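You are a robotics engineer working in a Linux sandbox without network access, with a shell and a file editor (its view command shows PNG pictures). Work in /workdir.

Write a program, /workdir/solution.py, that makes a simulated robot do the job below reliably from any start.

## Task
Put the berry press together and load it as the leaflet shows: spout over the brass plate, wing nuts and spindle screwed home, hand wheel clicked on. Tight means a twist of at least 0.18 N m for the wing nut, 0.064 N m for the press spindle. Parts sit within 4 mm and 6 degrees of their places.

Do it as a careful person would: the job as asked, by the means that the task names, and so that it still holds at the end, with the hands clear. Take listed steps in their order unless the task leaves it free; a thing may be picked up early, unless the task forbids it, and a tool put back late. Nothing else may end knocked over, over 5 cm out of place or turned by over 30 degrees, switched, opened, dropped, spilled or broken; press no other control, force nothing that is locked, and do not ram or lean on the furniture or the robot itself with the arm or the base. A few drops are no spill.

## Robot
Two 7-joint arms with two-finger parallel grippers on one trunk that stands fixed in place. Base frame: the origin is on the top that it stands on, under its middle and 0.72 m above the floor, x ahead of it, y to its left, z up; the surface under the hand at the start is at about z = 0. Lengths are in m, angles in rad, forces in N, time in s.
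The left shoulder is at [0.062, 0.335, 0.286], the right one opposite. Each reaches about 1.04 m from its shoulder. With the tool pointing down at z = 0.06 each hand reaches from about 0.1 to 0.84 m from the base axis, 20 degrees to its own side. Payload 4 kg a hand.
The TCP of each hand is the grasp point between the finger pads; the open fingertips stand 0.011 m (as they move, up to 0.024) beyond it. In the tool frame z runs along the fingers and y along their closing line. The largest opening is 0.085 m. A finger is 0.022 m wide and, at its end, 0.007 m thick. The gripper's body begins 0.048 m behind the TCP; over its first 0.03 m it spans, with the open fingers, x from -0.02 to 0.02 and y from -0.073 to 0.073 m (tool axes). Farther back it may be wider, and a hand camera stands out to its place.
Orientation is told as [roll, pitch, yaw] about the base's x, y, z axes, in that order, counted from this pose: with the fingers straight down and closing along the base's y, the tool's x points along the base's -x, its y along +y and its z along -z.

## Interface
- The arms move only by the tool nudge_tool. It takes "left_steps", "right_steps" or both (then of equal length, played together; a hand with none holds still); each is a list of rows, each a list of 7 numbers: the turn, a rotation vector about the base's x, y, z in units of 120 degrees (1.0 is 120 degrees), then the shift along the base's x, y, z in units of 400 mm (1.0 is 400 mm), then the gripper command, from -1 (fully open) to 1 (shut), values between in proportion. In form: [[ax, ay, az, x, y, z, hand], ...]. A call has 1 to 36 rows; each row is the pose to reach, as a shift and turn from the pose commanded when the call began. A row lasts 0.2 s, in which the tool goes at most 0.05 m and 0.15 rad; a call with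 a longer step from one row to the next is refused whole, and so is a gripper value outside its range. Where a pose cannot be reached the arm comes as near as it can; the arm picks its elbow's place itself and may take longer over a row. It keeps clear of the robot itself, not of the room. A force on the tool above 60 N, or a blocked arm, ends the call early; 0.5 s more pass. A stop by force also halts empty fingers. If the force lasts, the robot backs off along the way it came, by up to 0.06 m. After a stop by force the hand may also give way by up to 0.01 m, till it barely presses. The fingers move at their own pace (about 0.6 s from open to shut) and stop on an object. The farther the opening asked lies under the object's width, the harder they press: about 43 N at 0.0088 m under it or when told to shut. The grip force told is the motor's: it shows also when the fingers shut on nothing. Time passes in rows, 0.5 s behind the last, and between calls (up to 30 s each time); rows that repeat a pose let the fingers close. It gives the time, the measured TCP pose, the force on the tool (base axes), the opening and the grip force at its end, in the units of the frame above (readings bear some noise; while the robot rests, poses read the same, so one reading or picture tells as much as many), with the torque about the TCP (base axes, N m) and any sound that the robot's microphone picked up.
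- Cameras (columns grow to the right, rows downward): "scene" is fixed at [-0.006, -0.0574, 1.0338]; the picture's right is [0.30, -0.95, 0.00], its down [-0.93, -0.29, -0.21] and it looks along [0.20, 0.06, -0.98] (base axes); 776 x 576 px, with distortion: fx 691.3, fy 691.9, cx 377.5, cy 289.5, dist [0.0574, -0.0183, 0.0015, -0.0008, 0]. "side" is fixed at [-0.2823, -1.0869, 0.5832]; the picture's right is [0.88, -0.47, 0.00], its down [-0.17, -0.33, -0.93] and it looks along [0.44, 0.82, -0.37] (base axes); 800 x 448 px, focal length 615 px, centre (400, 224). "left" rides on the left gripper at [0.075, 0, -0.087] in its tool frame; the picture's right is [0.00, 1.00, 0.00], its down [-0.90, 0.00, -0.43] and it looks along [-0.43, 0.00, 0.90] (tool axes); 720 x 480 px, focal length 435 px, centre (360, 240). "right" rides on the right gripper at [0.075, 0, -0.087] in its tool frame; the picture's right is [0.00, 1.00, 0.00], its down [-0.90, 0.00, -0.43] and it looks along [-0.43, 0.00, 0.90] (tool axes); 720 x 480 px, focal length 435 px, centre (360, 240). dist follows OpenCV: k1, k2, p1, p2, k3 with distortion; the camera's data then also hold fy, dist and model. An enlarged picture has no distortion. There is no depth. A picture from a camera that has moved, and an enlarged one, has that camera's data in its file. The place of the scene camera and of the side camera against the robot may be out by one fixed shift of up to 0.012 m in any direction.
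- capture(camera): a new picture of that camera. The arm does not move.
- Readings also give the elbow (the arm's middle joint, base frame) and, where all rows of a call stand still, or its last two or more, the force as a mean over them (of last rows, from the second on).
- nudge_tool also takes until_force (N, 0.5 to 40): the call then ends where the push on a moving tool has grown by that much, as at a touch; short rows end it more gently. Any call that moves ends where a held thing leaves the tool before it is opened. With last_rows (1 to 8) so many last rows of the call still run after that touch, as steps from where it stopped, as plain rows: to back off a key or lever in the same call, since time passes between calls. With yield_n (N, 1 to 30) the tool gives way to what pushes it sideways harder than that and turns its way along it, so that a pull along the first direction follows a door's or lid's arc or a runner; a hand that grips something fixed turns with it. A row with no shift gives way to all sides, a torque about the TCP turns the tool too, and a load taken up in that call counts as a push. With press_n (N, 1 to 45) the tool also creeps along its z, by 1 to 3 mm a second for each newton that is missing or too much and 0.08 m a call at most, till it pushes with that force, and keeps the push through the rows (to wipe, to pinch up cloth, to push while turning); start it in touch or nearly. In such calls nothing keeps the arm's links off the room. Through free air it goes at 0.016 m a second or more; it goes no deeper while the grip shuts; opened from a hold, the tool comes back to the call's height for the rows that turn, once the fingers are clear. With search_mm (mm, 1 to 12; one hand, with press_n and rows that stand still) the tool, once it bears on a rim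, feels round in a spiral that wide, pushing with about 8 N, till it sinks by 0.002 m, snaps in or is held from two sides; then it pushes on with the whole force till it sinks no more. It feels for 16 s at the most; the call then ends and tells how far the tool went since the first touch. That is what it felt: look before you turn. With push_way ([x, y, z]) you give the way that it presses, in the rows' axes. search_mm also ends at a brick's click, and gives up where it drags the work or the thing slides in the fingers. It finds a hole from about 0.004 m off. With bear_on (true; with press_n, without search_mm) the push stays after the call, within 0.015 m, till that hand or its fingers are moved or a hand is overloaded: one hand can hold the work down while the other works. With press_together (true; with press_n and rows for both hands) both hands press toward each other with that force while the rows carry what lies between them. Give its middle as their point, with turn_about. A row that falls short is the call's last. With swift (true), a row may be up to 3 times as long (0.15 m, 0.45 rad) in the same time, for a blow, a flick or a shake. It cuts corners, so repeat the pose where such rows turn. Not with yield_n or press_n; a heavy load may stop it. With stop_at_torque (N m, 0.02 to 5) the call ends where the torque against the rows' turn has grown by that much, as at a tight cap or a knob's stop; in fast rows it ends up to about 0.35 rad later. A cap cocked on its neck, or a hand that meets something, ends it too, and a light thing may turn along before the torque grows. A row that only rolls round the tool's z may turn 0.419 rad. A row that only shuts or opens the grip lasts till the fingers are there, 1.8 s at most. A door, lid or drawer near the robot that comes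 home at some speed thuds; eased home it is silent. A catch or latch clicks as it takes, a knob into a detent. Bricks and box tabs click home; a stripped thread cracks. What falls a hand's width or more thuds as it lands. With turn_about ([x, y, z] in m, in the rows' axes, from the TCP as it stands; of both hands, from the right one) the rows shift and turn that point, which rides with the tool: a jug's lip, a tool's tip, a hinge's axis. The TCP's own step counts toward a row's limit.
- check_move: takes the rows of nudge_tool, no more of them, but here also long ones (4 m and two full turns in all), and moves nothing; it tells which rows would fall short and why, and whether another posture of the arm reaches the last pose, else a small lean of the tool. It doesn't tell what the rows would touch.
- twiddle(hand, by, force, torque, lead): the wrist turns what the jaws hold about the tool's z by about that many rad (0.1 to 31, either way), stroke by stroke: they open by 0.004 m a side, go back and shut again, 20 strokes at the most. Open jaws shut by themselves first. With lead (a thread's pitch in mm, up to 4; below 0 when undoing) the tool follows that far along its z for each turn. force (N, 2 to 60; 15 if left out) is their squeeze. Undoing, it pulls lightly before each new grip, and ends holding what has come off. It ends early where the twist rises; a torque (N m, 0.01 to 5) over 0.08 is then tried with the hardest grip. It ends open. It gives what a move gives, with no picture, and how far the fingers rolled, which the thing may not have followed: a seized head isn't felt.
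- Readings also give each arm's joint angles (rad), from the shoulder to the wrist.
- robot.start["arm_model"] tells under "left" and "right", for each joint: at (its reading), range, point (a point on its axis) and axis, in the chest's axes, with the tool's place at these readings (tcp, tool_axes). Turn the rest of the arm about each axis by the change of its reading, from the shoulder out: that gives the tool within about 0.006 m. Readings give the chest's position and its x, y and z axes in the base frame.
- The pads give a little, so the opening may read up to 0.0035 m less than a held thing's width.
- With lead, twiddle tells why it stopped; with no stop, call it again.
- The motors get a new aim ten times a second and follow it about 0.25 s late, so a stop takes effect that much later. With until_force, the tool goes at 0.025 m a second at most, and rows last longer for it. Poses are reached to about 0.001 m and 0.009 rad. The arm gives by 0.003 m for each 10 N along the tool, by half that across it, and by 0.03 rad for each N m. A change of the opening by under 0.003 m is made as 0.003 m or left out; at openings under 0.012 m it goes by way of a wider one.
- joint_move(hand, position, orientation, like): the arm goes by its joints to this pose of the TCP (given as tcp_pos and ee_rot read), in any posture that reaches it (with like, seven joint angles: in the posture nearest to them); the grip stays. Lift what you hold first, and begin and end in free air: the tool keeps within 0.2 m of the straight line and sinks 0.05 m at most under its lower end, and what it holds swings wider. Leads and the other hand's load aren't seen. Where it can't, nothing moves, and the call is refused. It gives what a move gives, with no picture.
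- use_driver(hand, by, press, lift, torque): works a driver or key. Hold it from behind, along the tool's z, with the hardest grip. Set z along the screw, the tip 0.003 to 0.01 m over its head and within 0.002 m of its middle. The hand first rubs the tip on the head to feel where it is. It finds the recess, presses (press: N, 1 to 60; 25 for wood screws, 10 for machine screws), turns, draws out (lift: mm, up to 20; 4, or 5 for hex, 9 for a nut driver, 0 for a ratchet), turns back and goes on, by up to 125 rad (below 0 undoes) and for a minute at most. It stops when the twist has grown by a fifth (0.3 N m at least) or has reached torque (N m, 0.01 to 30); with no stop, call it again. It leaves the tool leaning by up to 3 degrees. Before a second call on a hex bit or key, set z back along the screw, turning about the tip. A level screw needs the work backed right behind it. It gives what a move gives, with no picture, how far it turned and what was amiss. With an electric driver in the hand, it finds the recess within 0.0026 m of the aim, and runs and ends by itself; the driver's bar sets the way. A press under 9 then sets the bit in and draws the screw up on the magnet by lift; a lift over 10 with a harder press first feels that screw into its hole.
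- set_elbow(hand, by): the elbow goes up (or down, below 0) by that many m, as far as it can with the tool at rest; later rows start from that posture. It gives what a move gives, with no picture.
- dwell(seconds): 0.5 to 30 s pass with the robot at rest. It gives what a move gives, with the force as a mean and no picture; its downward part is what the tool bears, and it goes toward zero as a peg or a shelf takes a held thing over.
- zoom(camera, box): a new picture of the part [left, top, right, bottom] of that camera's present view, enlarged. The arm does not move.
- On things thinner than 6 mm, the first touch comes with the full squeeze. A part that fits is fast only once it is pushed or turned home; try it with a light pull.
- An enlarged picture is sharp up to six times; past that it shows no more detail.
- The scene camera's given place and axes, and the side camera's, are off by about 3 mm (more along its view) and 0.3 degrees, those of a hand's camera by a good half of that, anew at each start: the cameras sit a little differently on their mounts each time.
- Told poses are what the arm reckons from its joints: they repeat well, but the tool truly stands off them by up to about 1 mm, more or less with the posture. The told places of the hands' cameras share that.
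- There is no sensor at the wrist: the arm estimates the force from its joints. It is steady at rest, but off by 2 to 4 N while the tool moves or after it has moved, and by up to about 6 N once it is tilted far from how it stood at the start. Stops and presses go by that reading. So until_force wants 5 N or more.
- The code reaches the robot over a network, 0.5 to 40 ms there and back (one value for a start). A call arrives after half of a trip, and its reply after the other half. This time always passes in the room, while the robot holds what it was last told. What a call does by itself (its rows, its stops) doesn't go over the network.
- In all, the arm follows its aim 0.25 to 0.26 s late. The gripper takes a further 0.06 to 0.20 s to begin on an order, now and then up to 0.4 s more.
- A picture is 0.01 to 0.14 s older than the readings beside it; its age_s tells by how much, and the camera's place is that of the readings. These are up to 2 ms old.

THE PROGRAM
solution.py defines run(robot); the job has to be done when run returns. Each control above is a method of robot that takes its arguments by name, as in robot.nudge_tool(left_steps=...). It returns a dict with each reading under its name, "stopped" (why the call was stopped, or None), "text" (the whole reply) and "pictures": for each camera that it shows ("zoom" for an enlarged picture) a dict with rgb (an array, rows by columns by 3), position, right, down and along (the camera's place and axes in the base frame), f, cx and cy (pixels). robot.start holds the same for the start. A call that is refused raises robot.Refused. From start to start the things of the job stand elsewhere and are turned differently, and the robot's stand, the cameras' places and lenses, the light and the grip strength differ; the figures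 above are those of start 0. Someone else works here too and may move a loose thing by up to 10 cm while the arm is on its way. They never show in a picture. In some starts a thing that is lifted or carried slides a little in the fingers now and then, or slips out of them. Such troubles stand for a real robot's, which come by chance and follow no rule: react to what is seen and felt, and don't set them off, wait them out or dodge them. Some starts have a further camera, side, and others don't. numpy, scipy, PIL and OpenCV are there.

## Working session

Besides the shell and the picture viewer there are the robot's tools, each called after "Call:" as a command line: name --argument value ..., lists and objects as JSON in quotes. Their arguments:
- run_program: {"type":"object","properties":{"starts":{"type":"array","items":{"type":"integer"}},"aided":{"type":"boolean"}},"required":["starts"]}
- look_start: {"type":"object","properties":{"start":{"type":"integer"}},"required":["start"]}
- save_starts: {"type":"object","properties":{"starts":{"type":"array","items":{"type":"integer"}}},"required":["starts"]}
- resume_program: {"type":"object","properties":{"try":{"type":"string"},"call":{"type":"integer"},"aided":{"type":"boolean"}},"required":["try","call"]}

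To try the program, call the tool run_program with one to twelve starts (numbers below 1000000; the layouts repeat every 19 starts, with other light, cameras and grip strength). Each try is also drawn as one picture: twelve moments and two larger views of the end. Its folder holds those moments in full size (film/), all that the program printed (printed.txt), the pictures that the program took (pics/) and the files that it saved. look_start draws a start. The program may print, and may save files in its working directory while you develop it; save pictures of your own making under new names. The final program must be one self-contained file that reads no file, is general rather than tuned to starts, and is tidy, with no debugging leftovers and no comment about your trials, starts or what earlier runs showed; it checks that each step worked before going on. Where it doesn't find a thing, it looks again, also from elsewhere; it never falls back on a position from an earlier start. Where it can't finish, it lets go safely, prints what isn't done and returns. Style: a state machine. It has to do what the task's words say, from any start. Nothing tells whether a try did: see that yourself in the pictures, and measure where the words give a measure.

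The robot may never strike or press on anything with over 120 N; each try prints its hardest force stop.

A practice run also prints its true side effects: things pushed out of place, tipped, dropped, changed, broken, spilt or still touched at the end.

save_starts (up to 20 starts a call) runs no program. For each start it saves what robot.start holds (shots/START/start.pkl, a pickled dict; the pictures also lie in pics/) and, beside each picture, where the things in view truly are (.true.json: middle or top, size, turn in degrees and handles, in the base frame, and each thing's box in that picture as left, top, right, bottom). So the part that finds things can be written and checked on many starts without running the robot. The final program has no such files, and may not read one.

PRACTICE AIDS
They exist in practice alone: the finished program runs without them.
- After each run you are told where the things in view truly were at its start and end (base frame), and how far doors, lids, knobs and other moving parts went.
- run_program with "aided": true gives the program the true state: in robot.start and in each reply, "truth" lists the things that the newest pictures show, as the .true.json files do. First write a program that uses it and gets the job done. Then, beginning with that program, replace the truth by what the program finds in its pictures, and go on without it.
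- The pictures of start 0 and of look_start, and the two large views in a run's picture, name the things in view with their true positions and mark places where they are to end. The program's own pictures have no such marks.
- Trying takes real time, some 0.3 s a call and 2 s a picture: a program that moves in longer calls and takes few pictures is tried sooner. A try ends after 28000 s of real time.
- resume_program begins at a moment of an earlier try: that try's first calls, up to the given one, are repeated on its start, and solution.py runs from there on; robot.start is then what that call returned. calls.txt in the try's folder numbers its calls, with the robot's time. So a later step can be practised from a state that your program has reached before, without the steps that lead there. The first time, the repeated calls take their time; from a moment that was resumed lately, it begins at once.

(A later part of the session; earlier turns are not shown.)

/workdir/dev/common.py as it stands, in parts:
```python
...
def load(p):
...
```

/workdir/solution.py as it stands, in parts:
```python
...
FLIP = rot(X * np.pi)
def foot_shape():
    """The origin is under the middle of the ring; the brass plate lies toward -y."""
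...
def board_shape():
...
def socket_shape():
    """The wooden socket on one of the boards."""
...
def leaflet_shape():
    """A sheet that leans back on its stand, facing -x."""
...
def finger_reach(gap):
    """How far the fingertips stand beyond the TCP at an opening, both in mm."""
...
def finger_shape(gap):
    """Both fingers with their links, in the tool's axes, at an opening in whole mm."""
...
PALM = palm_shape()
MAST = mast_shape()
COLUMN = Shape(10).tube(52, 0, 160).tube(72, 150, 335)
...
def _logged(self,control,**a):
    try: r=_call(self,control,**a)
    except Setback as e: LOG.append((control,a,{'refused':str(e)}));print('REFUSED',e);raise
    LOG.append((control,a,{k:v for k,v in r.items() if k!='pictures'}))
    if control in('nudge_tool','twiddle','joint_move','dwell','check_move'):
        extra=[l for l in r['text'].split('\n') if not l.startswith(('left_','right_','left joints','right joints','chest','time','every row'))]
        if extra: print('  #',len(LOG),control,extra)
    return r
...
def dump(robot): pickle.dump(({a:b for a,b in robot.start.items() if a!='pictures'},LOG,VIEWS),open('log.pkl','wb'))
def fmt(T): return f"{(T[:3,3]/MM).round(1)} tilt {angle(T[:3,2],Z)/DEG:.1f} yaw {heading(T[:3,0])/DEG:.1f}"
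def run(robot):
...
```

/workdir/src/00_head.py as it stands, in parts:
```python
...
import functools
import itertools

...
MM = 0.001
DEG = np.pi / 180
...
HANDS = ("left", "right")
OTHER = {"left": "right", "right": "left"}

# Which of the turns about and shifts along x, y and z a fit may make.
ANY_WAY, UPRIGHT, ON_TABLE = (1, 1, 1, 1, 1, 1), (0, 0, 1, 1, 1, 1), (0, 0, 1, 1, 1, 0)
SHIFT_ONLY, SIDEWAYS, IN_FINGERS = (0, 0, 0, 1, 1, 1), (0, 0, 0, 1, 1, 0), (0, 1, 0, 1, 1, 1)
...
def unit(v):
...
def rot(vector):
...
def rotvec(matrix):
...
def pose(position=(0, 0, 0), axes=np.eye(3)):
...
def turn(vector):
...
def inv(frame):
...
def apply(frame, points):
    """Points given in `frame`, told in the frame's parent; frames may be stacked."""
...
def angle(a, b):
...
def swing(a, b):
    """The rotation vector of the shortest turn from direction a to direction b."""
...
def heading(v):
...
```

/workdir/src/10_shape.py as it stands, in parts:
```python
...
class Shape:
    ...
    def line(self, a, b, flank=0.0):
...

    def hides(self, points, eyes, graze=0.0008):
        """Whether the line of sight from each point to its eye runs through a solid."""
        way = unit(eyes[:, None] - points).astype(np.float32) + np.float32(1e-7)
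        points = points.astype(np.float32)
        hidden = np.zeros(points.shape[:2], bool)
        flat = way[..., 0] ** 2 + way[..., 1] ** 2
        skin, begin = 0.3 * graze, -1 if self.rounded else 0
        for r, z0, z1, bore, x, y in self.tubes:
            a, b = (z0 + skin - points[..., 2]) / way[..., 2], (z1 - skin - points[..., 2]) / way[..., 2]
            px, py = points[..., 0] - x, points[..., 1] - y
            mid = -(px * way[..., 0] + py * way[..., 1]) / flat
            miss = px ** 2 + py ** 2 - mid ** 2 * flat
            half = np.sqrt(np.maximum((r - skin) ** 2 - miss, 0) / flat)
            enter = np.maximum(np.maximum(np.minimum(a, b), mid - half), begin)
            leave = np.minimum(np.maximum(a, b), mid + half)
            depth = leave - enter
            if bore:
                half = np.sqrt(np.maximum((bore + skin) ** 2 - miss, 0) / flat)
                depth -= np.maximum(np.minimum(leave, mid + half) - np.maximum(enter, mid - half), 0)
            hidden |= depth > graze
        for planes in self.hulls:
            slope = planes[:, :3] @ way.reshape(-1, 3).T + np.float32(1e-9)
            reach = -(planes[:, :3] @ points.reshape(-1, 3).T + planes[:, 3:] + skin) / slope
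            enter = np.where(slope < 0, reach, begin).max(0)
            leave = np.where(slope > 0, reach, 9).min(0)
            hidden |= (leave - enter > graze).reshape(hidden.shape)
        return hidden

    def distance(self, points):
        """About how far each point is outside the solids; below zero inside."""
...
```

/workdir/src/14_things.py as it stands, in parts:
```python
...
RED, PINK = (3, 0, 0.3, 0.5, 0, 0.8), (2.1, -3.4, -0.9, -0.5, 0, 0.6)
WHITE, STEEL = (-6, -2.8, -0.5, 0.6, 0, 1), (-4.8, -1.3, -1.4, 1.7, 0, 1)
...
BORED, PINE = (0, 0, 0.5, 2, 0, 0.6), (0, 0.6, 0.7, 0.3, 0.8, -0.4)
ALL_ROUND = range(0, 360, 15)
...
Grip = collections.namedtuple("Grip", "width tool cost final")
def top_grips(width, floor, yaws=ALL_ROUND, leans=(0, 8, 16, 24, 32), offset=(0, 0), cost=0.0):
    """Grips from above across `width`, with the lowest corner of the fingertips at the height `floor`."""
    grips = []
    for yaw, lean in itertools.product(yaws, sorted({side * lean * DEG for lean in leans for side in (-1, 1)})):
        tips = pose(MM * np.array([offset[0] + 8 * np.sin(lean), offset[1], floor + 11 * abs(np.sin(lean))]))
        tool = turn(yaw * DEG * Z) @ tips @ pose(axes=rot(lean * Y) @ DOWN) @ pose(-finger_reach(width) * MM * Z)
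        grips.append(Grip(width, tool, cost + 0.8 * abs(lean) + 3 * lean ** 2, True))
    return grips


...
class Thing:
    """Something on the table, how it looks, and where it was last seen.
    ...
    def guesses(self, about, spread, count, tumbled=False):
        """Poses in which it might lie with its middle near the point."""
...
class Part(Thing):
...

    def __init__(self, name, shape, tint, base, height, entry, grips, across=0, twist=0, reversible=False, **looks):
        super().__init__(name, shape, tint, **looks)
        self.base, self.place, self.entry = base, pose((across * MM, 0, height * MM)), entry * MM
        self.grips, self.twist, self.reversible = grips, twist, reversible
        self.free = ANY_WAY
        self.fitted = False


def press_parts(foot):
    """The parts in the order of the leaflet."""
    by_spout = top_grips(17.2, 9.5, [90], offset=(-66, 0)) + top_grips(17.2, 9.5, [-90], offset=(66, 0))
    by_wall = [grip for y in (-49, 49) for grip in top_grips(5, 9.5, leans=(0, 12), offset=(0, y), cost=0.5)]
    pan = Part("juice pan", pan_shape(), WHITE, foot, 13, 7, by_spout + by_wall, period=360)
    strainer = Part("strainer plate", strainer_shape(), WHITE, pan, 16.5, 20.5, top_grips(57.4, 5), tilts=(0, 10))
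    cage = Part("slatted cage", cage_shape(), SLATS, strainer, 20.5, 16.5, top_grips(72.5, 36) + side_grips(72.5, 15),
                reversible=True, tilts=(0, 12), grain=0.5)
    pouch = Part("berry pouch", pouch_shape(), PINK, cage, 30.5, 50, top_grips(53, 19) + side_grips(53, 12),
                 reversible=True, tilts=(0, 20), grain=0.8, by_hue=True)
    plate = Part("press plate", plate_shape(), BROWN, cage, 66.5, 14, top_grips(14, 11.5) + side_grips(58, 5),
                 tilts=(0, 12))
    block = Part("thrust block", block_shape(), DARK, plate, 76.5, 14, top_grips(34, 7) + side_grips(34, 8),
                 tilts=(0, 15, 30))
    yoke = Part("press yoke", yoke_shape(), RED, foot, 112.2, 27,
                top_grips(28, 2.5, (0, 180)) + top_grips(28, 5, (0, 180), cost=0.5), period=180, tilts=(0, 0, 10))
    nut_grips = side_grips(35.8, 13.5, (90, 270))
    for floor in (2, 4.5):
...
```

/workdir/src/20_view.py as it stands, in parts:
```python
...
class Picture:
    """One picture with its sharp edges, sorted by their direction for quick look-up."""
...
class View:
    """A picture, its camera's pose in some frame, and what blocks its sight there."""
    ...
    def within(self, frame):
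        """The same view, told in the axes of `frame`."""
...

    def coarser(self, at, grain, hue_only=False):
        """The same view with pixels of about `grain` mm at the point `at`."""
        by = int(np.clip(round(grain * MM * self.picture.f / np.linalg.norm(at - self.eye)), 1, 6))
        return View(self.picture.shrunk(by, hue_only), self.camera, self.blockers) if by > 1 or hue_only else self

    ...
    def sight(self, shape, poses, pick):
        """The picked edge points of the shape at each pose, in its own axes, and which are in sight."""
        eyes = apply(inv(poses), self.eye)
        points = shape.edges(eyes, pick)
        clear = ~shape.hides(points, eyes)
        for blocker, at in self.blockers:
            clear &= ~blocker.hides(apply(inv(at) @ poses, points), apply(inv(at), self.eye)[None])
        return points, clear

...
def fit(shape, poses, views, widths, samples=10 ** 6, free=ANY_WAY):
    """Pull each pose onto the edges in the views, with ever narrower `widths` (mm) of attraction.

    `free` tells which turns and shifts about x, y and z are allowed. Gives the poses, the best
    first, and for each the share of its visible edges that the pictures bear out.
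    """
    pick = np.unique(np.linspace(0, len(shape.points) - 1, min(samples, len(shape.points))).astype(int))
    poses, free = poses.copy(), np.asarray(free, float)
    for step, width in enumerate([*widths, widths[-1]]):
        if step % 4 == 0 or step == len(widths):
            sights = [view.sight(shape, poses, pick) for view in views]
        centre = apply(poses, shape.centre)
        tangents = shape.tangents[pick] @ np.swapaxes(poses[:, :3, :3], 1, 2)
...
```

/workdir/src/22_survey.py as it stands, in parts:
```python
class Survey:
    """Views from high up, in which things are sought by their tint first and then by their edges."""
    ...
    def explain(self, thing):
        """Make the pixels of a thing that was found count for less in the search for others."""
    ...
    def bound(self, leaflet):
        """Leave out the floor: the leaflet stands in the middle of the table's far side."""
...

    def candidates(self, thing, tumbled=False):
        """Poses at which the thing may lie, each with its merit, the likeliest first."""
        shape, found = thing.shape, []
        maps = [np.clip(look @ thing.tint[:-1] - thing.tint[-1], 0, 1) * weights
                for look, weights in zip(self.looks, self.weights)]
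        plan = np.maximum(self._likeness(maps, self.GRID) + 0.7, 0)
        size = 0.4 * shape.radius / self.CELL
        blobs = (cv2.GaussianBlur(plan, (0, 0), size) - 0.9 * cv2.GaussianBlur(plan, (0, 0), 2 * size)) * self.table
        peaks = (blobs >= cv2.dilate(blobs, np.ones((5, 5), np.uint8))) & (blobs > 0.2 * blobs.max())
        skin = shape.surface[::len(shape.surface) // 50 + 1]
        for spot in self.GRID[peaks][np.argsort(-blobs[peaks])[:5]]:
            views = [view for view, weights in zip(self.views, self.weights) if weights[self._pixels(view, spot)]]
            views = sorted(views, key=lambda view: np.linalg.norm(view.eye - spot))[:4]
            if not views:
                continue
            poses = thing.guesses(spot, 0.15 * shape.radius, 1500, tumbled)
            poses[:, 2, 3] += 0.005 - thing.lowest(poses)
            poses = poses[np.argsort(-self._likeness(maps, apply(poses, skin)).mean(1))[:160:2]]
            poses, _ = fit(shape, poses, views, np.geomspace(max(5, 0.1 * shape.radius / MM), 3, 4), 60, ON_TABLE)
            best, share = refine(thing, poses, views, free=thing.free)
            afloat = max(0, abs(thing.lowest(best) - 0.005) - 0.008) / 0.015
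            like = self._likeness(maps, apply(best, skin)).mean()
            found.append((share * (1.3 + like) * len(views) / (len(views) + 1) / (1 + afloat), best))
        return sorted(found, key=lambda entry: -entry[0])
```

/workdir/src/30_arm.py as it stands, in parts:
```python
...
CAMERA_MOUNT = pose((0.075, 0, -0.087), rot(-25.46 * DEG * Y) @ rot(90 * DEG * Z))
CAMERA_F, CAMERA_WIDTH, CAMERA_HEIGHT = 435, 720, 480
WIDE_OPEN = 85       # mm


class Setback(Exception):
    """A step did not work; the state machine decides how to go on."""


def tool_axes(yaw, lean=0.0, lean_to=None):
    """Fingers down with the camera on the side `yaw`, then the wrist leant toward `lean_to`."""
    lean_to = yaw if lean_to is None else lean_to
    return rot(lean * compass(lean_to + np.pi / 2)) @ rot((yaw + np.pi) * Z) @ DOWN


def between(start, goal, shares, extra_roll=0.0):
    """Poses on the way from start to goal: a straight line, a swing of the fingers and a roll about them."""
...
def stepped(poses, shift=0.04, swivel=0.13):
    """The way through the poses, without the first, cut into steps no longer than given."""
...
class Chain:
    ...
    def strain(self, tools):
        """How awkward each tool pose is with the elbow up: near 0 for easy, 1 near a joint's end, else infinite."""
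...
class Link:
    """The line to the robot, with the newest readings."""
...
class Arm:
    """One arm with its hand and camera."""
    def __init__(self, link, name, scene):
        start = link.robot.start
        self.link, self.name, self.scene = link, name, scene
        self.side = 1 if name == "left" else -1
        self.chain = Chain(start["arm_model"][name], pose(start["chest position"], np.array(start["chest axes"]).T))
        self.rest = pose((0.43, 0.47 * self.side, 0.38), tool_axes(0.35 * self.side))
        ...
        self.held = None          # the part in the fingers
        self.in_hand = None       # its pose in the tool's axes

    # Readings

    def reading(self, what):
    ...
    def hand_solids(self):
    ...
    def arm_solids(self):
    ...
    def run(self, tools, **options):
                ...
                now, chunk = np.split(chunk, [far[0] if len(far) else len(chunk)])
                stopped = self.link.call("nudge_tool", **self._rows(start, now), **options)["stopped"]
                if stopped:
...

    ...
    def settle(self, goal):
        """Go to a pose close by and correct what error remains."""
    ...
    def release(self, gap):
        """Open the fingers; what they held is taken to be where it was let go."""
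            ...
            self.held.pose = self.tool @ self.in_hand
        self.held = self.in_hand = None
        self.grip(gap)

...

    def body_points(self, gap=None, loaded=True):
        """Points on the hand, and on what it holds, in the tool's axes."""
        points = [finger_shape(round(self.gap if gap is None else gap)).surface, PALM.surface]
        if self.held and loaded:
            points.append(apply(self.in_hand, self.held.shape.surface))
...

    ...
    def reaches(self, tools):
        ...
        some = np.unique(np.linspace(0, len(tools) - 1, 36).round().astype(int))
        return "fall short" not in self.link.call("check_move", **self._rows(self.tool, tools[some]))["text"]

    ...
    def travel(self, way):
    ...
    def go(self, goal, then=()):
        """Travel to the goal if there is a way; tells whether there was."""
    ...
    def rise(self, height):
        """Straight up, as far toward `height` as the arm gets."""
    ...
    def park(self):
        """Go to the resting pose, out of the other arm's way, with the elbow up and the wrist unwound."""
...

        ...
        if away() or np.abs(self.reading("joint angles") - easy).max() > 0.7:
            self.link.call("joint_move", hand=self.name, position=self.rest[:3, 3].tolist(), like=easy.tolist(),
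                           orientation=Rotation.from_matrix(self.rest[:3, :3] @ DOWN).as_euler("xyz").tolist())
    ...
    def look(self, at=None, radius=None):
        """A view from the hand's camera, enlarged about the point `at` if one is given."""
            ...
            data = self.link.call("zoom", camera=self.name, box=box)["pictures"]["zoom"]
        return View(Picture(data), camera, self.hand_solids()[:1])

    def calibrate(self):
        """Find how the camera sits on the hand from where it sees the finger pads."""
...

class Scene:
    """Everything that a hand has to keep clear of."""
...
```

```bash
cd /workdir && sed -i 's/offset\[0\] + 8 \* np.sin(lean)/offset[0] - 8 * np.sin(lean)/' src/14_things.py && python - <<'EOF'
s=open('/workdir/src/30_arm.py').read()
a=s.index('class Scene:')
s=s[:a]
s=s.replace('''        self.in_hand = None       # its pose in the tool's axes
''','''        self.in_hand = None       # its pose in the tool's axes
        self.hold = None          # the grip by which it was taken
''')
s=s.replace("        self.held = self.in_hand = None\n","        self.held = self.in_hand = None\n")
s=s.replace("return View(Picture(data), camera, self.hand_solids()[:1])","return View(Picture(data), camera, self.hand_solids()[:1] + self.scene.other(self).hand_solids()[:2])")
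s=s.rstrip()+'''

    def inspect(self, at, *frames, variant=0):
        """Look at a point from two places side by side. For each (point, radius) in `frames`, gives both views."""
        far = max(0.2, 3 * min(radius for _, radius in frames))
        back = pose(-CAMERA_MOUNT[:3, 3] - far * rot(-(7 if self.held else 15) * DEG * Y) @ Z)
        tools = pose(at, [tool_axes(yaw * DEG, lean * DEG) for lean in (0, 15, 30) for yaw in ALL_ROUND]) @ back
        pairs = np.stack([tools @ pose(side * 0.33 * far * Y) for side in (-1, 1)], 1)
        costs = (self.chain.strain(pairs).sum(1) + angle(tools[:, :3, 2], -Z)
                 + 0.1 * np.linalg.norm(rotvec(inv(self.tool) @ tools), axis=1)
                 + bool(variant) * np.random.default_rng(variant).uniform(0, 2, len(tools)))
        for pair in pairs[np.argsort(costs)[:min(30, np.isfinite(costs).sum())]]:
            first, second = sorted(pair, key=lambda tool: np.linalg.norm(tool[:3, 3] - self.tool[:3, 3]))
            if (self.scene.room(self, between(first, second, np.linspace(0, 1, 5)), self.body_points()).min() > 0.015
                    and self.go(first, [second])):
                views = [self.look(*frame) for frame in frames]
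                self.travel(stepped([first, second]))
                return [[view, self.look(*frame)] for view, frame in zip(views, frames)]
        raise Setback(f"the {self.name} hand finds no place to look from")

    # Holding

    def take(self, part, grip):
        """From just before the part: look once more, close in and grasp."""
        view = self.look(part.centre, part.shape.radius + 0.01).behind(self.scene.solids([part]))
        camera = view.camera
        seen, share = refine(part, (inv(camera) @ part.pose)[None], [view.within(camera)], 2, SIDEWAYS)
        if share < 0.6 * part.least_share or np.linalg.norm((camera @ seen - part.pose)[:3, 3]) > 2.5 * MM:
            raise Setback(f"the {part.name} is no longer where it was seen")
        part.pose = (camera @ seen + part.pose) / 2
        goal = part.pose @ grip.tool
        self.settle(goal @ pose(apply(inv(goal), self.tool[:3, 3]) * Z))
        if self.line(goal, speed=0.02, until_force=8):
            self.line(self.tool @ pose(-0.03 * Z))
            raise Setback(f"the fingers met something on the way to the {part.name}")
        self.settle(goal)
        self.grip(max(0, grip.width - part.squeeze))
        if not self.feels(grip):
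            self.grip(min(WIDE_OPEN, grip.width + 12))
            self.line(self.tool @ pose(-0.03 * Z))
            raise Setback(f"the fingers did not close on the {part.name}")
        self.held, self.hold, self.in_hand = part, grip, inv(grip.tool)

    def feels(self, grip):
        """Whether the fingers have stopped on something as wide as the grip."""
        return self.gap > self.asked_gap + 0.6 and abs(self.gap - grip.width + 1) < 4.5

    def check_hold(self):
        """See how the part sits in the fingers; gives how far it has slid, in m."""
        part = self.held
        centre = apply(self.in_hand, part.shape.centre)
        views = [self.look(apply(self.tool, centre), part.shape.radius + 0.008).within(self.tool)]
        seen, share = refine(part, self.in_hand[None], views, 3, IN_FINGERS)
        if not self.feels(self.hold):
            self.release(WIDE_OPEN)
            raise Setback(f"the {part.name} is no longer in the fingers")
        slid = np.linalg.norm(apply(seen - self.in_hand, part.shape.corners), axis=1).max()
        self.in_hand = seen
        return slid


'''
open('/workdir/src/30_arm.py','w').write(s)
s=open('/workdir/src/20_view.py').read()
s=s.replace('''    def coarser(''','''    def behind(self, solids):
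        """The same view, with more solids that block its sight."""
        return View(self.picture, self.camera, self.blockers + list(solids))

    def coarser(''')
s=s.replace('''        for blocker, at in self.blockers:
            clear &= ~blocker.hides(apply(inv(at) @ poses, points), apply(inv(at), self.eye)[None])
''','''        toward = apply(poses, shape.centre) - self.eye
        for blocker, at in self.blockers:
            aside = apply(at, blocker.centre) - self.eye
            if angle(toward, aside).min() < 1.3 * (shape.radius / np.linalg.norm(toward[0])
                                                   + blocker.radius / np.linalg.norm(aside)):
                clear &= ~blocker.hides(apply(inv(at) @ poses, points), apply(inv(at), self.eye)[None])
''')
s=s.replace("clear = ~shape.hides(points, eyes)","clear = ~shape.hides(points, eyes, shape.rounded)")
open('/workdir/src/20_view.py','w').write(s)
s=open('/workdir/src/10_shape.py').read()
s=s.replace("def hides(self, points, eyes, graze=0.0008):","def hides(self, points, eyes, beyond=False, graze=0.0008):").replace("-1 if self.rounded else 0","-1 if beyond else 0").replace("to its eye runs through a solid.","to its eye runs through a solid, also `beyond` the point.")
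open('/workdir/src/10_shape.py','w').write(s)
s=open('/workdir/src/14_things.py').read()
s=s.replace("across=0, twist=0, reversible=False, **looks):","across=0, squeeze=9, twist=0,\n                 reversible=False, **looks):").replace("self.grips, self.twist, self.reversible = grips, twist, reversible","self.grips, self.squeeze, self.twist, self.reversible = grips, squeeze, twist, reversible")
s=s.replace("reversible=True, tilts=(0, 20)","squeeze=4, fall=32, reversible=True, tilts=(0, 20)").replace("squeeze=9, twist=0,","squeeze=9, fall=0, twist=0,").replace("        self.free = ANY_WAY\n","        self.fall, self.free = fall * MM, ANY_WAY\n")
open('/workdir/src/14_things.py','w').write(s)
EOF
cat > src/40_scene.py <<'EOF'
# ----------------------------------------------------------------------------
# Planning where the hands go
# ----------------------------------------------------------------------------

def clearance(points, solids, far=0.03):
    """For each set of points, how far it stays from the solids, up to `far`."""
    room = np.full(len(points), far)
    low, high = points.min(1) - far, points.max(1) + far
    for shape, at in solids:
        corners = apply(at, shape.corners)
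        sets = np.flatnonzero(np.all((low < corners.max(0)) & (high > corners.min(0)), axis=1))
        local = apply(inv(at), points[sets])
        near = np.all((local > shape.corners.min(0) - far) & (local < shape.corners.max(0) + far), axis=2)
        if near.any():
            np.minimum.at(room, sets[np.nonzero(near)[0]], shape.distance(local[near]))
    return room


@functools.lru_cache(None)
def hand_points(width, slack):
    """Points on the fingertips, and on the rest of the hand, as it opens from `width` by `slack` mm."""
    fingers = np.vstack([finger_shape(round(min(gap, WIDE_OPEN))).surface for gap in (width, width + slack)])
    tips = fingers[:, 2] > (finger_reach(width) - 22) * MM
    return fingers[tips], np.vstack([fingers[~tips][::5], PALM.surface])


def tightness(tips, rest):
    """A cost for the room left at the fingertips and at the rest of the hand; infinite where they touch."""
    return np.where((tips > 0) & (rest > 2 * MM), np.exp(-np.abs(tips) / 0.002) + 2 * np.exp(-np.abs(rest) / 0.007), np.inf)


def standoff(part, grip):
    """The shift along the fingers that takes them from the grip to just before the part."""
    nearest = apply(inv(grip.tool), part.shape.corners)[:, 2].min()
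    return pose(-np.clip(finger_reach(grip.width) * MM - nearest + 0.015, 0.03, 0.05) * Z)


class Scene:
    """Everything that a hand has to keep clear of."""

    def __init__(self, link, things):
        self.things = things
        self.arms = [Arm(link, name, self) for name in HANDS]
        self.trunk = [(MAST, pose())] + [(COLUMN, pose(arm.chain.shoulder * [1, 1, 0])) for arm in self.arms]

    def other(self, arm):
        return self.arms[arm is self.arms[0]]

    def solids(self, without=()):
        """The things that lie where they were last seen, as shapes with poses."""
        without = [*without, *(arm.held for arm in self.arms)]
        return [(t.shape, t.pose) for t in self.things if t.pose is not None and t not in without]

    def room(self, arm, tools, points, without=(), far=0.03):
        """For each tool pose, how far the points (in the tool's axes) stay from everything, up to `far`.

        The other arm counts only if `arm` is given.
        """
        solids = self.solids(without) + self.trunk
        if arm:
            solids += self.other(arm).hand_solids() + self.other(arm).arm_solids()
        world = apply(tools, points)
        return np.minimum(clearance(world, solids, far), world[..., 2].min(1))

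    def crowding(self, tools, width, slack, part):
        tips, rest = hand_points(width, slack)
        return tightness(self.room(None, tools, tips, [part], 0.01), self.room(None, tools, rest, [part]))

    def placings(self, arm, part, in_hand, width):
        """The tool poses at which the part would be let go in its place, with their costs, the best first."""
        turns = turn(np.outer(np.arange(0, 360, 15 if part.twist else part.period or 15) * DEG, Z))
        tools = pose(part.fall * Z) @ part.seat @ turns @ inv(in_hand)
        lifted = pose((part.entry - part.fall + HOVER) * Z) @ tools
        costs = arm.chain.strain(tools) + arm.chain.strain(lifted)
        if part.twist:
            costs += sum(arm.chain.strain(tools @ turn(share * FIRST_STROKE * Z)) for share in (0.25, 0.5, 0.75, 1, 1))
        able = np.isfinite(costs)
        if able.any():
            costs[able] += np.maximum(*(self.crowding(at[able], width, LET_GO, part) for at in (tools, lifted)))
        return [(costs[i], tools[i]) for i in np.argsort(costs) if np.isfinite(costs[i])]

    def takeovers(self, part, holder, width):
        """The grips by which a second hand could take the part from a hand at `holder` in the part's axes."""
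        solids = [(finger_shape(round(min(gap, WIDE_OPEN))), holder) for gap in (width, width + SLACK)] + [(PALM, holder)]
        options = []
        for grip in part.grips:
            if grip.final and grip.tool[2, 2] < -0.999:
                tools = np.array([grip.tool, grip.tool @ pose(-0.015 * Z), grip.tool @ pose(-0.04 * Z)])
                rooms = (clearance(apply(tools, points), solids) for points in hand_points(grip.width, SLACK))
                options.append((grip.cost + tightness(*rooms).max(), grip))
        return sorted((option for option in options if np.isfinite(option[0])), key=lambda option: option[0])

    def pickups(self, part):
        """Yield arm, grip and opening for each way to pick the part up and carry on with it, the best first."""
        tools = part.pose @ np.array([grip.tool for grip in part.grips])
        queue, onward = [], {}
        for side, arm in enumerate(self.arms):
            costs = ([grip.cost for grip in part.grips] + 0.5 * angle(tools[:, :3, 2], -Z) ** 2
                     + np.maximum(arm.chain.strain(tools), arm.chain.strain(pose(0.05 * Z) @ tools))
                     + 1.5 * max(0, -arm.side * part.centre[1]))
            queue += [(cost, side, i, 0) for i, cost in enumerate(costs) if np.isfinite(cost) and tools[i, 2, 2] < -0.4]
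        heapq.heapify(queue)
        while queue:
            cost, side, i, gap = heapq.heappop(queue)
            arm, grip = self.arms[side], part.grips[i]
            if gap:
                yield arm, grip, gap
                continue
            if part.shape.distance(apply(grip.tool, np.vstack(hand_points(grip.width + 3, 0)))).min() < 0:
                continue
            way = tools[i] @ pose(np.outer((0, -0.015, -0.04), Z))
            crowding, slack = min((self.crowding(way, grip.width, slack, part).max() + 0.1 * (SLACK - slack), slack)
                                  for slack in (SLACK, LET_GO))
            if np.isfinite(crowding):
                in_hand = inv(grip.tool)
                key = side, (in_hand[:3, 0 if part.period else 2:].round(4) + 0.0).tobytes()
                if key not in onward:
                    onward[key] = (self.placings(arm, part, in_hand, grip.width) if grip.final
                                   else self.takeovers(part, grip.tool, grip.width))
                if onward[key]:
                    gap = min(WIDE_OPEN, grip.width + slack)
                    heapq.heappush(queue, (cost + crowding + onward[key][0][0], side, i, gap))

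    def meetings(self, giver):
        """Yield the giving hand's pose and the taking hand's grip for each way to hand a part over, the best first."""
        part, taker, holder = giver.held, self.other(giver), inv(giver.in_hand)
        spots = np.array(list(itertools.product((0.3, 0.37, 0.44), np.arange(-0.3, 0.31, 0.075), (0.07, 0.12, 0.2))))
        turns = [rot(yaw * DEG * Z) @ rot(roll * DEG * X) @ rot(pitch * DEG * Y)
                 for yaw in range(-60, 61, 20) for roll in (-20, 0, 20) for pitch in (-25, 0, 25)]
        frames = pose(spots[:, None], turns).reshape(-1, 4, 4)
        over_press = np.linalg.norm(frames[:, :2, 3] - part.foot.pose[:2, 3], axis=1) < 0.15
        options = []
        for cost, grip in self.takeovers(part, holder, giver.hold.width):
            up, toward_giver = -unit(holder[:3, 2] + grip.tool[:3, 2]), unit(grip.tool[:3, 2] - holder[:3, 2])
            leftward = giver.side * toward_giver
            poses = frames @ inv(pose(part.shape.centre, np.column_stack([np.cross(leftward, up), leftward, up])))
            costs = (cost + giver.chain.strain(poses @ holder) + taker.chain.strain(poses @ grip.tool)
                     + taker.chain.strain(poses @ grip.tool @ pose(-0.1 * Z)) + 6 * frames[:, 2, 3] + over_press
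                     + 0.5 * np.linalg.norm(rotvec(frames), axis=1)
                     + np.linalg.norm(frames[:, :3, 3] - giver.tool[:3, 3], axis=1))
            options += [(costs[i], poses[i], grip) for i in np.flatnonzero(np.isfinite(costs))]
        for _, at, grip in sorted(options, key=lambda option: option[0])[:4000]:
            way = at @ grip.tool @ pose([(0, 0, 0), (0, -0.05, -0.08), (0, 0.05, -0.08)])
            if (self.room(None, way, taker.body_points(grip.width + SLACK)[::5]).min() > 0.02
                    and self.room(None, (at @ holder)[None], giver.body_points()[::5]).min() > 0.02):
                yield at @ holder, grip


EOF
python - <<'EOF'
s=open('/workdir/src/00_head.py').read()
s=s.replace("import itertools","import heapq\nimport itertools").replace('OTHER = {"left": "right", "right": "left"}\n','')
open('/workdir/src/00_head.py','w').write(s)
s=open('/workdir/src/30_arm.py').read()
s=s.replace("WIDE_OPEN = 85       # mm\n","""WIDE_OPEN = 85               # mm
SLACK, LET_GO = 12, 6        # mm by which the fingers open wider than a part, to take it and to let it go
HOVER = 0.01                 # m by which a part waits above its base for the last look
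FIRST_STROKE = 270 * DEG     # how far a thread is started before the first new grip
""")
open('/workdir/src/30_arm.py','w').write(s)
s=open('/workdir/src/14_things.py').read()
s=s.replace('''        self.fitted = False
''','''        self.foot = getattr(base, "foot", base)
        self.fitted = False

    @property
    def seat(self):
        """Its pose once it is in its place."""
        seat = self.foot.pose @ self.place
        if self.base is not self.foot:
            seat[:2, 3] = apply(self.base.pose, self.base.shape.corners[:, 2].max() * Z)[:2]
        return seat

    def seen_at(self, at):
        upside_down = self.reversible and at[2, 2] < 0
        self.pose = at @ pose(2 * self.shape.centre, FLIP) if upside_down else at
''')
open('/workdir/src/14_things.py','w').write(s)
EOF
cat > src/50_job.py <<'EOF'
# ----------------------------------------------------------------------------
# The job, as a state machine
# ----------------------------------------------------------------------------

class State(enum.Enum):
    """Each state is carried out by the method of Job that has its name, which gives the next state."""

    PREPARE = enum.auto()
    SURVEY = enum.auto()
    NEXT_PART = enum.auto()
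    AIM = enum.auto()
    LOCATE = enum.auto()
    PICK = enum.auto()
    HAND_OVER = enum.auto()
    CARRY = enum.auto()
    SET_IN = enum.auto()
    SCREW = enum.auto()
    CLICK_ON = enum.auto()
    VERIFY = enum.auto()
    RECOVER = enum.auto()
    FINISH = enum.auto()
    DONE = enum.auto()


class Job:
    STATIONS = ((0.46, 0.47, 10), (0.58, 0.3, 15), (0.38, 0.26, 22), (0.5, 0.08, 10))   # camera x, |y|; lean
    LEAST_MERIT = 0.22
    MOST_SETBACKS = 3

    def __init__(self, robot):
        self.link = Link(robot)
        self.leaflet = Thing("leaflet", leaflet_shape(), WHITE, 360)
        self.foot = Thing("press foot", foot_shape(), RED, 360)
        self.parts = press_parts(self.foot)
        others = [Thing("socket", socket_shape(), BORED)] + [Thing("board", board_shape(), PINE, 180) for _ in range(2)]
        self.scene = Scene(self.link, [self.leaflet, self.foot, *self.parts, *others])
        self.arm = self.scene.arms[0]
        self.aimed = None         # the arm and the base that it has just measured
        self.setbacks = collections.Counter()
        self.trouble = None

    @property
    def part(self):
        """The part whose turn it is."""
        return next((part for part in self.parts if not part.fitted), None)

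    def run(self, state=State.PREPARE):
        while state is not State.DONE:
            try:
                state = getattr(self, state.name.lower())()
            except Setback as setback:
                self.trouble = setback
                self.setbacks[self.part] += 1
                state = State.RECOVER if self.setbacks[self.part] < self.MOST_SETBACKS else State.FINISH

    def use(self, arm):
        """Work with this arm, with the other one out of its way."""
        self.scene.other(arm).park()
        self.arm = arm
        return arm

    def move_press(self, foot_pose):
        """Note a new pose of the foot, with all that it carries."""
        for part in self.parts:
            if part.fitted:
                part.pose = foot_pose @ inv(self.foot.pose) @ part.pose
        self.foot.pose = foot_pose

    def measure_press(self, thing):
        """Measure the foot, and from close by one thing of the press; tells whether that was seen."""
        foot, frames = self.foot, [(self.foot.centre, 0.115)]
        if thing is not foot:
            frames.append((thing.centre, thing.shape.radius + 0.012))
        wide, *close = self.arm.inspect(thing.centre, *frames, variant=self.setbacks[self.part])
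        blockers = self.arm.hand_solids()[2:]
        at, share = refine(foot, foot.pose[None], [v.behind(blockers + self.scene.solids([foot])) for v in wide], 6, UPRIGHT)
        if share < foot.least_share:
            raise Lost("the press is no longer where it was seen")
        self.move_press(at)
        if close:
            at, share = refine(thing, thing.pose[None], [v.behind(blockers + self.scene.solids([thing])) for v in close[0]])
            if share < thing.least_share:
                return False
            thing.seen_at(at)
        self.aimed = self.arm, thing
        return True

    # The states

    def prepare(self):
        for arm in self.scene.arms:
            arm.rise(arm.rest[2, 3])
        for arm in sorted(self.scene.arms, key=lambda arm: -arm.side * arm.tool[1, 3]):
            arm.park()
            arm.calibrate()
        return State.SURVEY

    def survey(self):
        views = []
        for arm in self.scene.arms[::-1]:
            self.use(arm)
            for x, y, lean in self.STATIONS:
                if arm.go(pose((x, y * arm.side, 0.52), tool_axes(0, -lean * DEG)) @ pose(-CAMERA_MOUNT[:3, 3])):
                    views.append(arm.look())
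        survey = Survey(views, self.scene.trunk)
        for thing in sorted(self.scene.things, key=lambda thing: (thing is not self.leaflet, tuple(thing.tint) != RED)):
            found = [at for merit, at in survey.candidates(thing) if merit > self.LEAST_MERIT] if not getattr(thing, "fitted", False) else [thing.pose]
            if thing is self.foot and found:
                self.move_press(found[0])
            elif thing is not self.foot:
                thing.pose = found[0] if found else None
            if found:
                survey.explain(thing)
                if thing is self.leaflet:
                    survey.bound(thing)
            elif thing in (self.foot, self.part):
                raise Lost(f"the {thing.name} is not to be seen")
        self.aimed = None
        return State.NEXT_PART

    def next_part(self):
        return State.AIM if self.part else State.FINISH

    def aim(self):
        part = self.part
        if part.pose is None:
            raise Lost(f"the {part.name} has not been seen")
        part.seen_at(part.pose)
        nearest = self.scene.arms[int(part.centre[1] < 0)]
        picker, grip, _ = next(self.scene.pickups(part), (nearest, None, 0))
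        placer = picker if grip is None or grip.final else self.scene.other(picker)
        if self.aimed != (placer, part.base):
            self.use(placer)
            if not self.measure_press(part.base):
                raise Setback(f"the {part.base.name} is not to be seen in the press")
        self.use(picker)
        return State.LOCATE

    def locate(self):
        part = self.part
        views, = self.arm.inspect(part.centre, (part.centre, part.shape.radius + 0.012), variant=self.setbacks[part])
        starts = np.concatenate([[part.pose], part.guesses(part.centre, 0.002, 300, tumbled=True)])
        at, share = refine(part, starts, [view.behind(self.scene.solids([part])) for view in views])
        if share < part.least_share:
            raise Lost(f"the {part.name} is no longer where it was seen")
        part.seen_at(at)
        return State.PICK

    def pick(self):
        part = self.part
        for arm, grip, gap in itertools.islice(self.scene.pickups(part), 12):
            tool = part.pose @ grip.tool
            self.use(arm).asked_gap = gap
            if arm.go(tool @ standoff(part, grip), [tool, pose(0.03 * Z) @ tool]):
                arm.take(part, grip)
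                arm.line(pose(0.025 * Z) @ arm.tool, speed=0.05)
                arm.check_hold()
                return State.CARRY if grip.final else State.HAND_OVER
        raise Setback(f"no hand can get at the {part.name}")

    def hand_over(self):
        part, giver, taker = self.part, self.arm, self.scene.other(self.arm)
        for tool, grip in itertools.islice(self.scene.meetings(giver), 0, 150, 5):
            if not giver.go(tool, [tool @ pose(-0.06 * Z)]):
                continue
            giver.check_hold()
            part.pose = giver.tool @ giver.in_hand
            first, second, before, goal = part.pose @ grip.tool @ np.array(
                [pose((0, -0.05, -0.08)), pose((0, 0.05, -0.08)), standoff(part, grip), pose()])
            taker.asked_gap = WIDE_OPEN
            if taker.go(first, [second, before, goal]):
                break
        else:
            raise Setback(f"the hands find no way to pass the {part.name}")
        views = [taker.look(part.centre, part.shape.radius + 0.008)]
        taker.travel(stepped([first, second]))
        views.append(taker.look(part.centre, part.shape.radius + 0.008))
        part.pose, share = refine(part, part.pose[None], views, 3)
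        taker.asked_gap = min(WIDE_OPEN, grip.width + SLACK)
        taker.travel(stepped([second, part.pose @ grip.tool @ standoff(part, grip)], 0.015))
        taker.take(part, grip)
        giver.release(min(WIDE_OPEN, giver.hold.width + SLACK))
        giver.line(giver.tool @ pose(-0.06 * Z))
        self.use(taker).check_hold()
        return State.CARRY

    def carry(self):
        part, arm = self.part, self.arm
        lift = pose((part.entry - part.fall + HOVER) * Z)
        if not any(arm.go(lift @ tool, [tool]) for _, tool in self.scene.placings(arm, part, arm.in_hand, arm.hold.width)[:8]):
            raise Setback(f"the {arm.name} arm finds no way to bring the {part.name} to the press")
        for _ in range(4):
            slid = arm.check_hold()
            arm.settle(lift @ self.goal())
            if slid < 1.5 * MM:
                return State.SCREW if part.twist else State.CLICK_ON if part is self.parts[-1] else State.SET_IN
        raise Setback(f"the {part.name} keeps sliding in the fingers")

    def goal(self):
        """The tool pose, near its present one, at which the held part would be let go in its place."""
        part, seat = self.part, self.part.seat
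        now = inv(seat) @ self.arm.tool @ self.arm.in_hand
        yaw = rotvec(rot(swing(now[:3, 2], Z)) @ now[:3, :3])[2]
        if part.period and not part.twist:
            yaw = round(yaw / DEG / part.period) * part.period * DEG
        return pose(part.fall * Z) @ seat @ turn(yaw * Z) @ inv(self.arm.in_hand)

    def set_in(self):
        part, arm, goal = self.part, self.arm, self.goal()
        arm.line(goal, speed=0.012, until_force=6)
        if arm.tool[2, 3] > goal[2, 3] + 2.5 * MM:
            raise Setback(f"the {part.name} does not go down into its place")
        arm.release(max(13, arm.hold.width + LET_GO))
        part.pose = part.seat @ turn(heading((inv(part.seat) @ part.pose)[:3, 0]) * Z)
        arm.line(pose(0.035 * Z) @ arm.tool)
        return State.VERIFY

    def screw(self):
        return State.DONE

    def click_on(self):
        return State.DONE

    def verify(self):
        part = self.part
        self.arm.asked_gap = WIDE_OPEN
        self.measure_press(part)
        part.fitted = True
        return State.NEXT_PART

    def recover(self):
        return State.DONE

    def finish(self):
        return State.DONE


def run(robot):
    Job(robot).run()
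EOF
python - <<'EOF'
s=open('/workdir/src/30_arm.py').read()
s=s.replace('''def tool_axes(''','''class Lost(Setback):
    """A thing is not where it was thought to be."""


def tool_axes(''',1)
s=s.replace('''        points = [finger_shape(round(self.gap if gap is None else gap)).surface, PALM.surface]
        if self.held and loaded:''','''        points = [finger_shape(round(max(self.gap, self.asked_gap) if gap is None else min(gap, WIDE_OPEN))).surface, PALM.surface]
        if self.held:''').replace("def body_points(self, gap=None, loaded=True):","def body_points(self, gap=None):")
open('/workdir/src/30_arm.py','w').write(s)
EOF
cat > dev/debug.py <<'EOF'


# ---- development only ----
import pickle,time,os,sys,traceback
np.set_printoptions(precision=4,suppress=True,linewidth=200)
LOG=[];VIEWS=[];TAG=[''];FITS=[];SNAPS=[];JOB=[None];TXT=[];TRUTH={}
def say(*a,loud=False):
    s=' '.join(str(x) for x in a);TXT.append(s)
    if loud: print(s[:230])
def fmt(T): return f"{(T[:3,3]/MM).round(1)} tilt {angle(T[:3,2],Z)/DEG:.1f} yaw {heading(T[:3,0])/DEG:.1f}"
_call=Link.call
def _logged(self,control,**a):
    try: r=_call(self,control,**a)
    except Setback as e: LOG.append((control,a,{'refused':str(e)}));say('REFUSED',e,loud=True);raise
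    LOG.append((control,a,{k:v for k,v in r.items() if k!='pictures'}))
    if r.get('truth'): TRUTH['now']=r['truth']
    if control in('nudge_tool','twiddle','joint_move','dwell','check_move'):
        extra=[l for l in r['text'].split('\n') if not l.startswith(('left_','right_','left joints','right joints','chest','time','every row'))]
        opt={k:v for k,v in a.items() if not k.endswith('steps') and control!='joint_move'}
        h=a.get('hand') or ('left' if 'left_steps' in a else 'right' if 'right_steps' in a else JOB[0].arm.name)
        one=len(a.get(h+'_steps',[]))==1
        if extra or opt or one or control=='joint_move': say('    #',len(LOG),control,h,opt,extra,*([f"z {r[h+'_tcp_pos'][2]/MM:.1f} F",np.round(r[h+'_force'],1),'M',np.round(r[h+'_torque'],3),f"gap {r[h+'_finger_gap']/MM:.1f} grip {r[h+'_gripper_force']} q7 {r[h+'_joint angles'][6]}"] if h+'_force' in r else []))
    return r
Link.call=_logged
_look=Arm.look
def _looked(self,*a,**k):
    v=_look(self,*a,**k);v.picture.n=len(VIEWS);VIEWS.append(dict(tag=TAG[0],arm=self.name,camera=v.camera,tool=self.tool,gap=self.gap,call=len(LOG),at=a,in_hand=self.in_hand,truth=TRUTH.get('now')));return v
Arm.look=_looked
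_refine=refine
def refine(thing,starts,views,reach=6,free=ANY_WAY):
    T,s=_refine(thing,starts,views,reach,free)
    who=sys._getframe(1).f_code.co_name
    if who!='candidates':
        V=VIEWS[views[-1].picture.n];W=V['camera']@inv(views[-1].camera)
        names={id(t.shape):t.name for t in JOB[0].scene.things};names.update({id(finger_shape(g)):g for g in {round(v['gap']) for v in VIEWS[-6:]}|{round(a.gap) for a in JOB[0].scene.arms}});names[id(PALM)]='palm'
        FITS.append(dict(name=thing.name,who=who,views=[v.picture.n for v in views],T=W@T,start=W@starts[0],share=s,frame=W,free=free,reach=reach,blockers=[[(names.get(id(b)),W@at) for b,at in v.blockers] for v in views]))
        c=apply(W@T,thing.shape.centre);tr=[t for t in V['truth'] or [] if t['name']==thing.name];e=''
        if tr: t=min(tr,key=lambda t:np.linalg.norm(c-t['centre']));e=f"err {((c-t['centre'])/MM).round(1)} ttilt {t.get('tilt',0)}"
        d=apply(T,thing.shape.centre)-apply(starts[0],thing.shape.centre)
        say(f"   fit{len(FITS)-1} {who} {thing.name} s {s:.2f} d {(d/MM).round(1)} r {(rotvec(T@inv(starts[0]))/DEG).round(1)} at {fmt(W@T)}",e)
    return T,s
def snap(job): return dict(poses=[t.pose for t in job.scene.things],fitted=[p.fitted for p in job.parts],arm=job.arm.name,arms=[(a.mount,a.asked_gap,a.held and job.parts.index(a.held),a.in_hand,a.hold and tuple(a.hold)) for a in job.scene.arms])
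def restore(job,s):
    for t,p in zip(job.scene.things,s['poses']): t.pose=p
    for t,p in zip(job.parts,s['fitted']): t.fitted=p
    for a,(m,g,h,i,hold) in zip(job.scene.arms,s['arms']):
        a.mount,a.asked_gap,a.held,a.in_hand,a.hold=m,g,None if h is None else job.parts[h],i,hold and Grip(*hold)
        if a.name==s['arm']: job.arm=a
def _wrap(name):
    f=getattr(Job,name)
    def g(self):
        TAG[0]=name+' '+(self.part.name if self.part else '');SNAPS.append((len(LOG),name,snap(self)))
        say(f"[{len(LOG)} t{self.link.readings['time']:.0f} cpu{time.process_time():.0f}] {TAG[0].upper()} {self.arm.name}")
        try: return f(self)
        except Setback as e: say(f"  [{len(LOG)}] SETBACK in {TAG[0]}: {e}",loud=True);raise
    setattr(Job,name,g)
_take=Arm.take
def _took(self,part,grip):
    say(f"   take {self.name} w {grip.width} cost {grip.cost:.2f} final {grip.final} lean {angle(grip.tool[:3,2],-Z)/DEG:.0f} worldlean {angle((part.pose@grip.tool)[:3,2],-Z)/DEG:.0f} q {self.reading('joint angles').round(2)}");return _take(self,part,grip)
Arm.take=_took
RESUME=None;EXPERIMENT=None
def run(robot):
    t0=time.time()
    for s in State:
        if s is not State.DONE: _wrap(s.name.lower())
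    job=None
    try:
        if RESUME:
            for k,v in RESUME[2].items(): robot.start.setdefault(k,v)
        job=JOB[0]=Job(robot)
        if RESUME: restore(job,RESUME[1])
        if EXPERIMENT: EXPERIMENT(job)
        elif RESUME: job.run(State[RESUME[0].upper()])
        else: job.run()
    except Exception: say(traceback.format_exc());print(traceback.format_exc()[-900:])
    finally:
        say(f"fitted {sum(p.fitted for p in job.parts)}/11 real {time.time()-t0:.0f} cpu {time.process_time():.0f}",loud=True)
        open('log.txt','w').write('\n'.join(TXT)+'\n')
        pickle.dump(({a:b for a,b in robot.start.items() if a!='pictures'},LOG,VIEWS),open('log.pkl','wb'));pickle.dump((FITS,SNAPS),open('fits.pkl','wb'))
EOF
cat > dev/build.py <<'EOF'
"""build.py [final | RUNDIR CALL [experiment.py]]"""
import sys,glob,pickle,base64
s=''.join(open(f).read() for f in sorted(glob.glob('/workdir/src/*.py')))
a=sys.argv[1:]
if a[:1]!=['final']:
    s+=open('/workdir/dev/debug.py').read()
    if a and not a[0].endswith('.py'):
        F,S=pickle.load(open(a[0]+'/fits.pkl','rb'));st,L,V=pickle.load(open(a[0]+'/log.pkl','rb'))
        n,name,snap=[x for x in S if x[0]<=int(a[1])][-1];print('resume',n,name)
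        st=dict(st);[st.update({k:v for k,v in r.items() if k not in('truth','text')}) for c,_,r in L[:int(a[1])]]
        s+=f"import base64\nRESUME=pickle.loads(base64.b64decode({base64.b64encode(pickle.dumps((name,snap,st)))!r}))\n"
    if a and a[-1].endswith('.py'): s+=open(a[-1]).read()
open('/workdir/solution.py','w').write(s);compile(s,'solution.py','exec')
EOF
python dev/build.py
```

```text
(no output)
```

Call:
run_program --starts '[8,0]' --aided true

```text
start 8: the program ran to its end; ended at 85 s after 62 calls; force stops 0; side effects: press pan is still touched; picture: runs/008_start8/film.png
truly, at the start (base frame, m): press foot middle [0.252, 0.048, 0.07], turned 42.0 degrees; juice pan middle [0.422, 0.278, 0.022], turned -11.0 degrees; strainer plate middle [0.209, 0.266, 0.017], turned -120.0 degrees; slatted cage middle [0.245, 0.462, 0.04], turned -139.0 degrees; berry pouch middle [0.28, -0.181, 0.028], turned -85.0 degrees; press plate middle [0.183, -0.2, 0.012], turned 102.0 degrees; thrust block middle [0.258, -0.353, 0.011], turned -23.0 degrees; press yoke middle [0.316, -0.272, 0.019], turned 156.0 degrees; wing nut middle [0.474, -0.11, 0.02], turned -76.0 degrees; wing nut middle [0.373, -0.119, 0.02], turned 102.0 degrees; press spindle middle [0.498, -0.174, 0.019], turned -27.0 degrees; hand wheel middle [0.361, 0.457, 0.019], turned -95.0 degrees; berry press leaflet middle [0.624, 0.119, 0.133], turned -90.0 degrees; right berry press parts board middle [0.357, -0.195, 0.019], turned -90.0 degrees; left berry press parts board middle [0.339, 0.361, 0.005], turned -93.0 degrees
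truly, at the end (base frame, m): press foot middle [0.252, 0.048, 0.07], turned 42.0 degrees; juice pan middle [0.422, 0.278, 0.048], turned -11.0 degrees; strainer plate middle [0.209, 0.266, 0.017], turned -120.0 degrees; slatted cage middle [0.245, 0.462, 0.04], turned -139.0 degrees; berry pouch middle [0.28, -0.181, 0.028], turned -85.0 degrees; press plate middle [0.183, -0.2, 0.012], turned 102.0 degrees; thrust block middle [0.258, -0.353, 0.011], turned -23.0 degrees; press yoke middle [0.316, -0.272, 0.019], turned 156.0 degrees; wing nut middle [0.474, -0.11, 0.02], turned -76.0 degrees; wing nut middle [0.373, -0.119, 0.02], turned 102.0 degrees; press spindle middle [0.498, -0.174, 0.019], turned -27.0 degrees; hand wheel middle [0.361, 0.457, 0.019], turned -95.0 degrees; left berry press parts board middle [0.339, 0.361, 0.005], turned -93.0 degrees; berry press leaflet middle [0.624, 0.119, 0.133], turned -90.0 degrees; right berry press parts board middle [0.357, -0.195, 0.019], turned -90.0 degrees
  [62] SETBACK in carry juice pan: the left arm finds no way to bring the juice pan to the press
fitted 0/11 real 90 cpu 23

start 0: the program ran to its end; ended at 88 s after 62 calls; force stops 0; side effects: press pan is still touched; picture: runs/008_start0/film.png
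truly, at the start (base frame, m): press foot middle [0.298, -0.034, 0.07], turned -92.0 degrees; juice pan middle [0.364, 0.184, 0.022], turned 174.0 degrees; strainer plate middle [0.209, 0.131, 0.015], turned -17.0 degrees; slatted cage middle [0.215, 0.292, 0.04], turned 26.0 degrees; berry pouch middle [0.214, -0.212, 0.025], turned 1.0 degrees; press plate middle [0.168, -0.3, 0.012], turned -87.0 degrees; thrust block middle [0.244, -0.31, 0.021], turned 135.0 degrees; press yoke middle [0.392, -0.249, 0.019], turned 172.0 degrees; wing nut middle [0.313, -0.422, 0.02], turned 4.0 degrees; wing nut middle [0.392, -0.19, 0.01], turned -52.0 degrees; press spindle middle [0.476, -0.336, 0.017], turned -22.0 degrees; hand wheel middle [0.486, 0.251, 0.019], turned 1.0 degrees; right berry press parts board middle [0.344, -0.315, 0.019], turned -103.0 degrees; berry press leaflet middle [0.623, -0.021, 0.133], turned -90.0 degrees; left berry press parts board middle [0.355, 0.239, 0.005], turned -88.0 degrees
truly, at the end (base frame, m): press foot middle [0.298, -0.034, 0.07], turned -92.0 degrees; juice pan middle [0.364, 0.184, 0.047], turned 174.0 degrees; strainer plate middle [0.209, 0.131, 0.015], turned -17.0 degrees; slatted cage middle [0.215, 0.292, 0.04], turned 26.0 degrees; berry pouch middle [0.214, -0.212, 0.025], turned 1.0 degrees; press plate middle [0.168, -0.3, 0.012], turned -87.0 degrees; thrust block middle [0.244, -0.31, 0.021], turned 135.0 degrees; press yoke middle [0.392, -0.249, 0.019], turned 172.0 degrees; wing nut middle [0.313, -0.422, 0.02], turned 4.0 degrees; wing nut middle [0.392, -0.19, 0.01], turned -52.0 degrees; press spindle middle [0.476, -0.336, 0.017], turned -22.0 degrees; hand wheel middle [0.486, 0.251, 0.019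], turned 1.0 degrees; left berry press parts board middle [0.355, 0.239, 0.005], turned -88.0 degrees; berry press leaflet middle [0.623, -0.021, 0.133], turned -90.0 degrees; right berry press parts board middle [0.344, -0.315, 0.019], turned -103.0 degrees
  [62] SETBACK in carry juice pan: the left arm finds no way to bring the juice pan to the press
fitted 0/11 real 94 cpu 26
```

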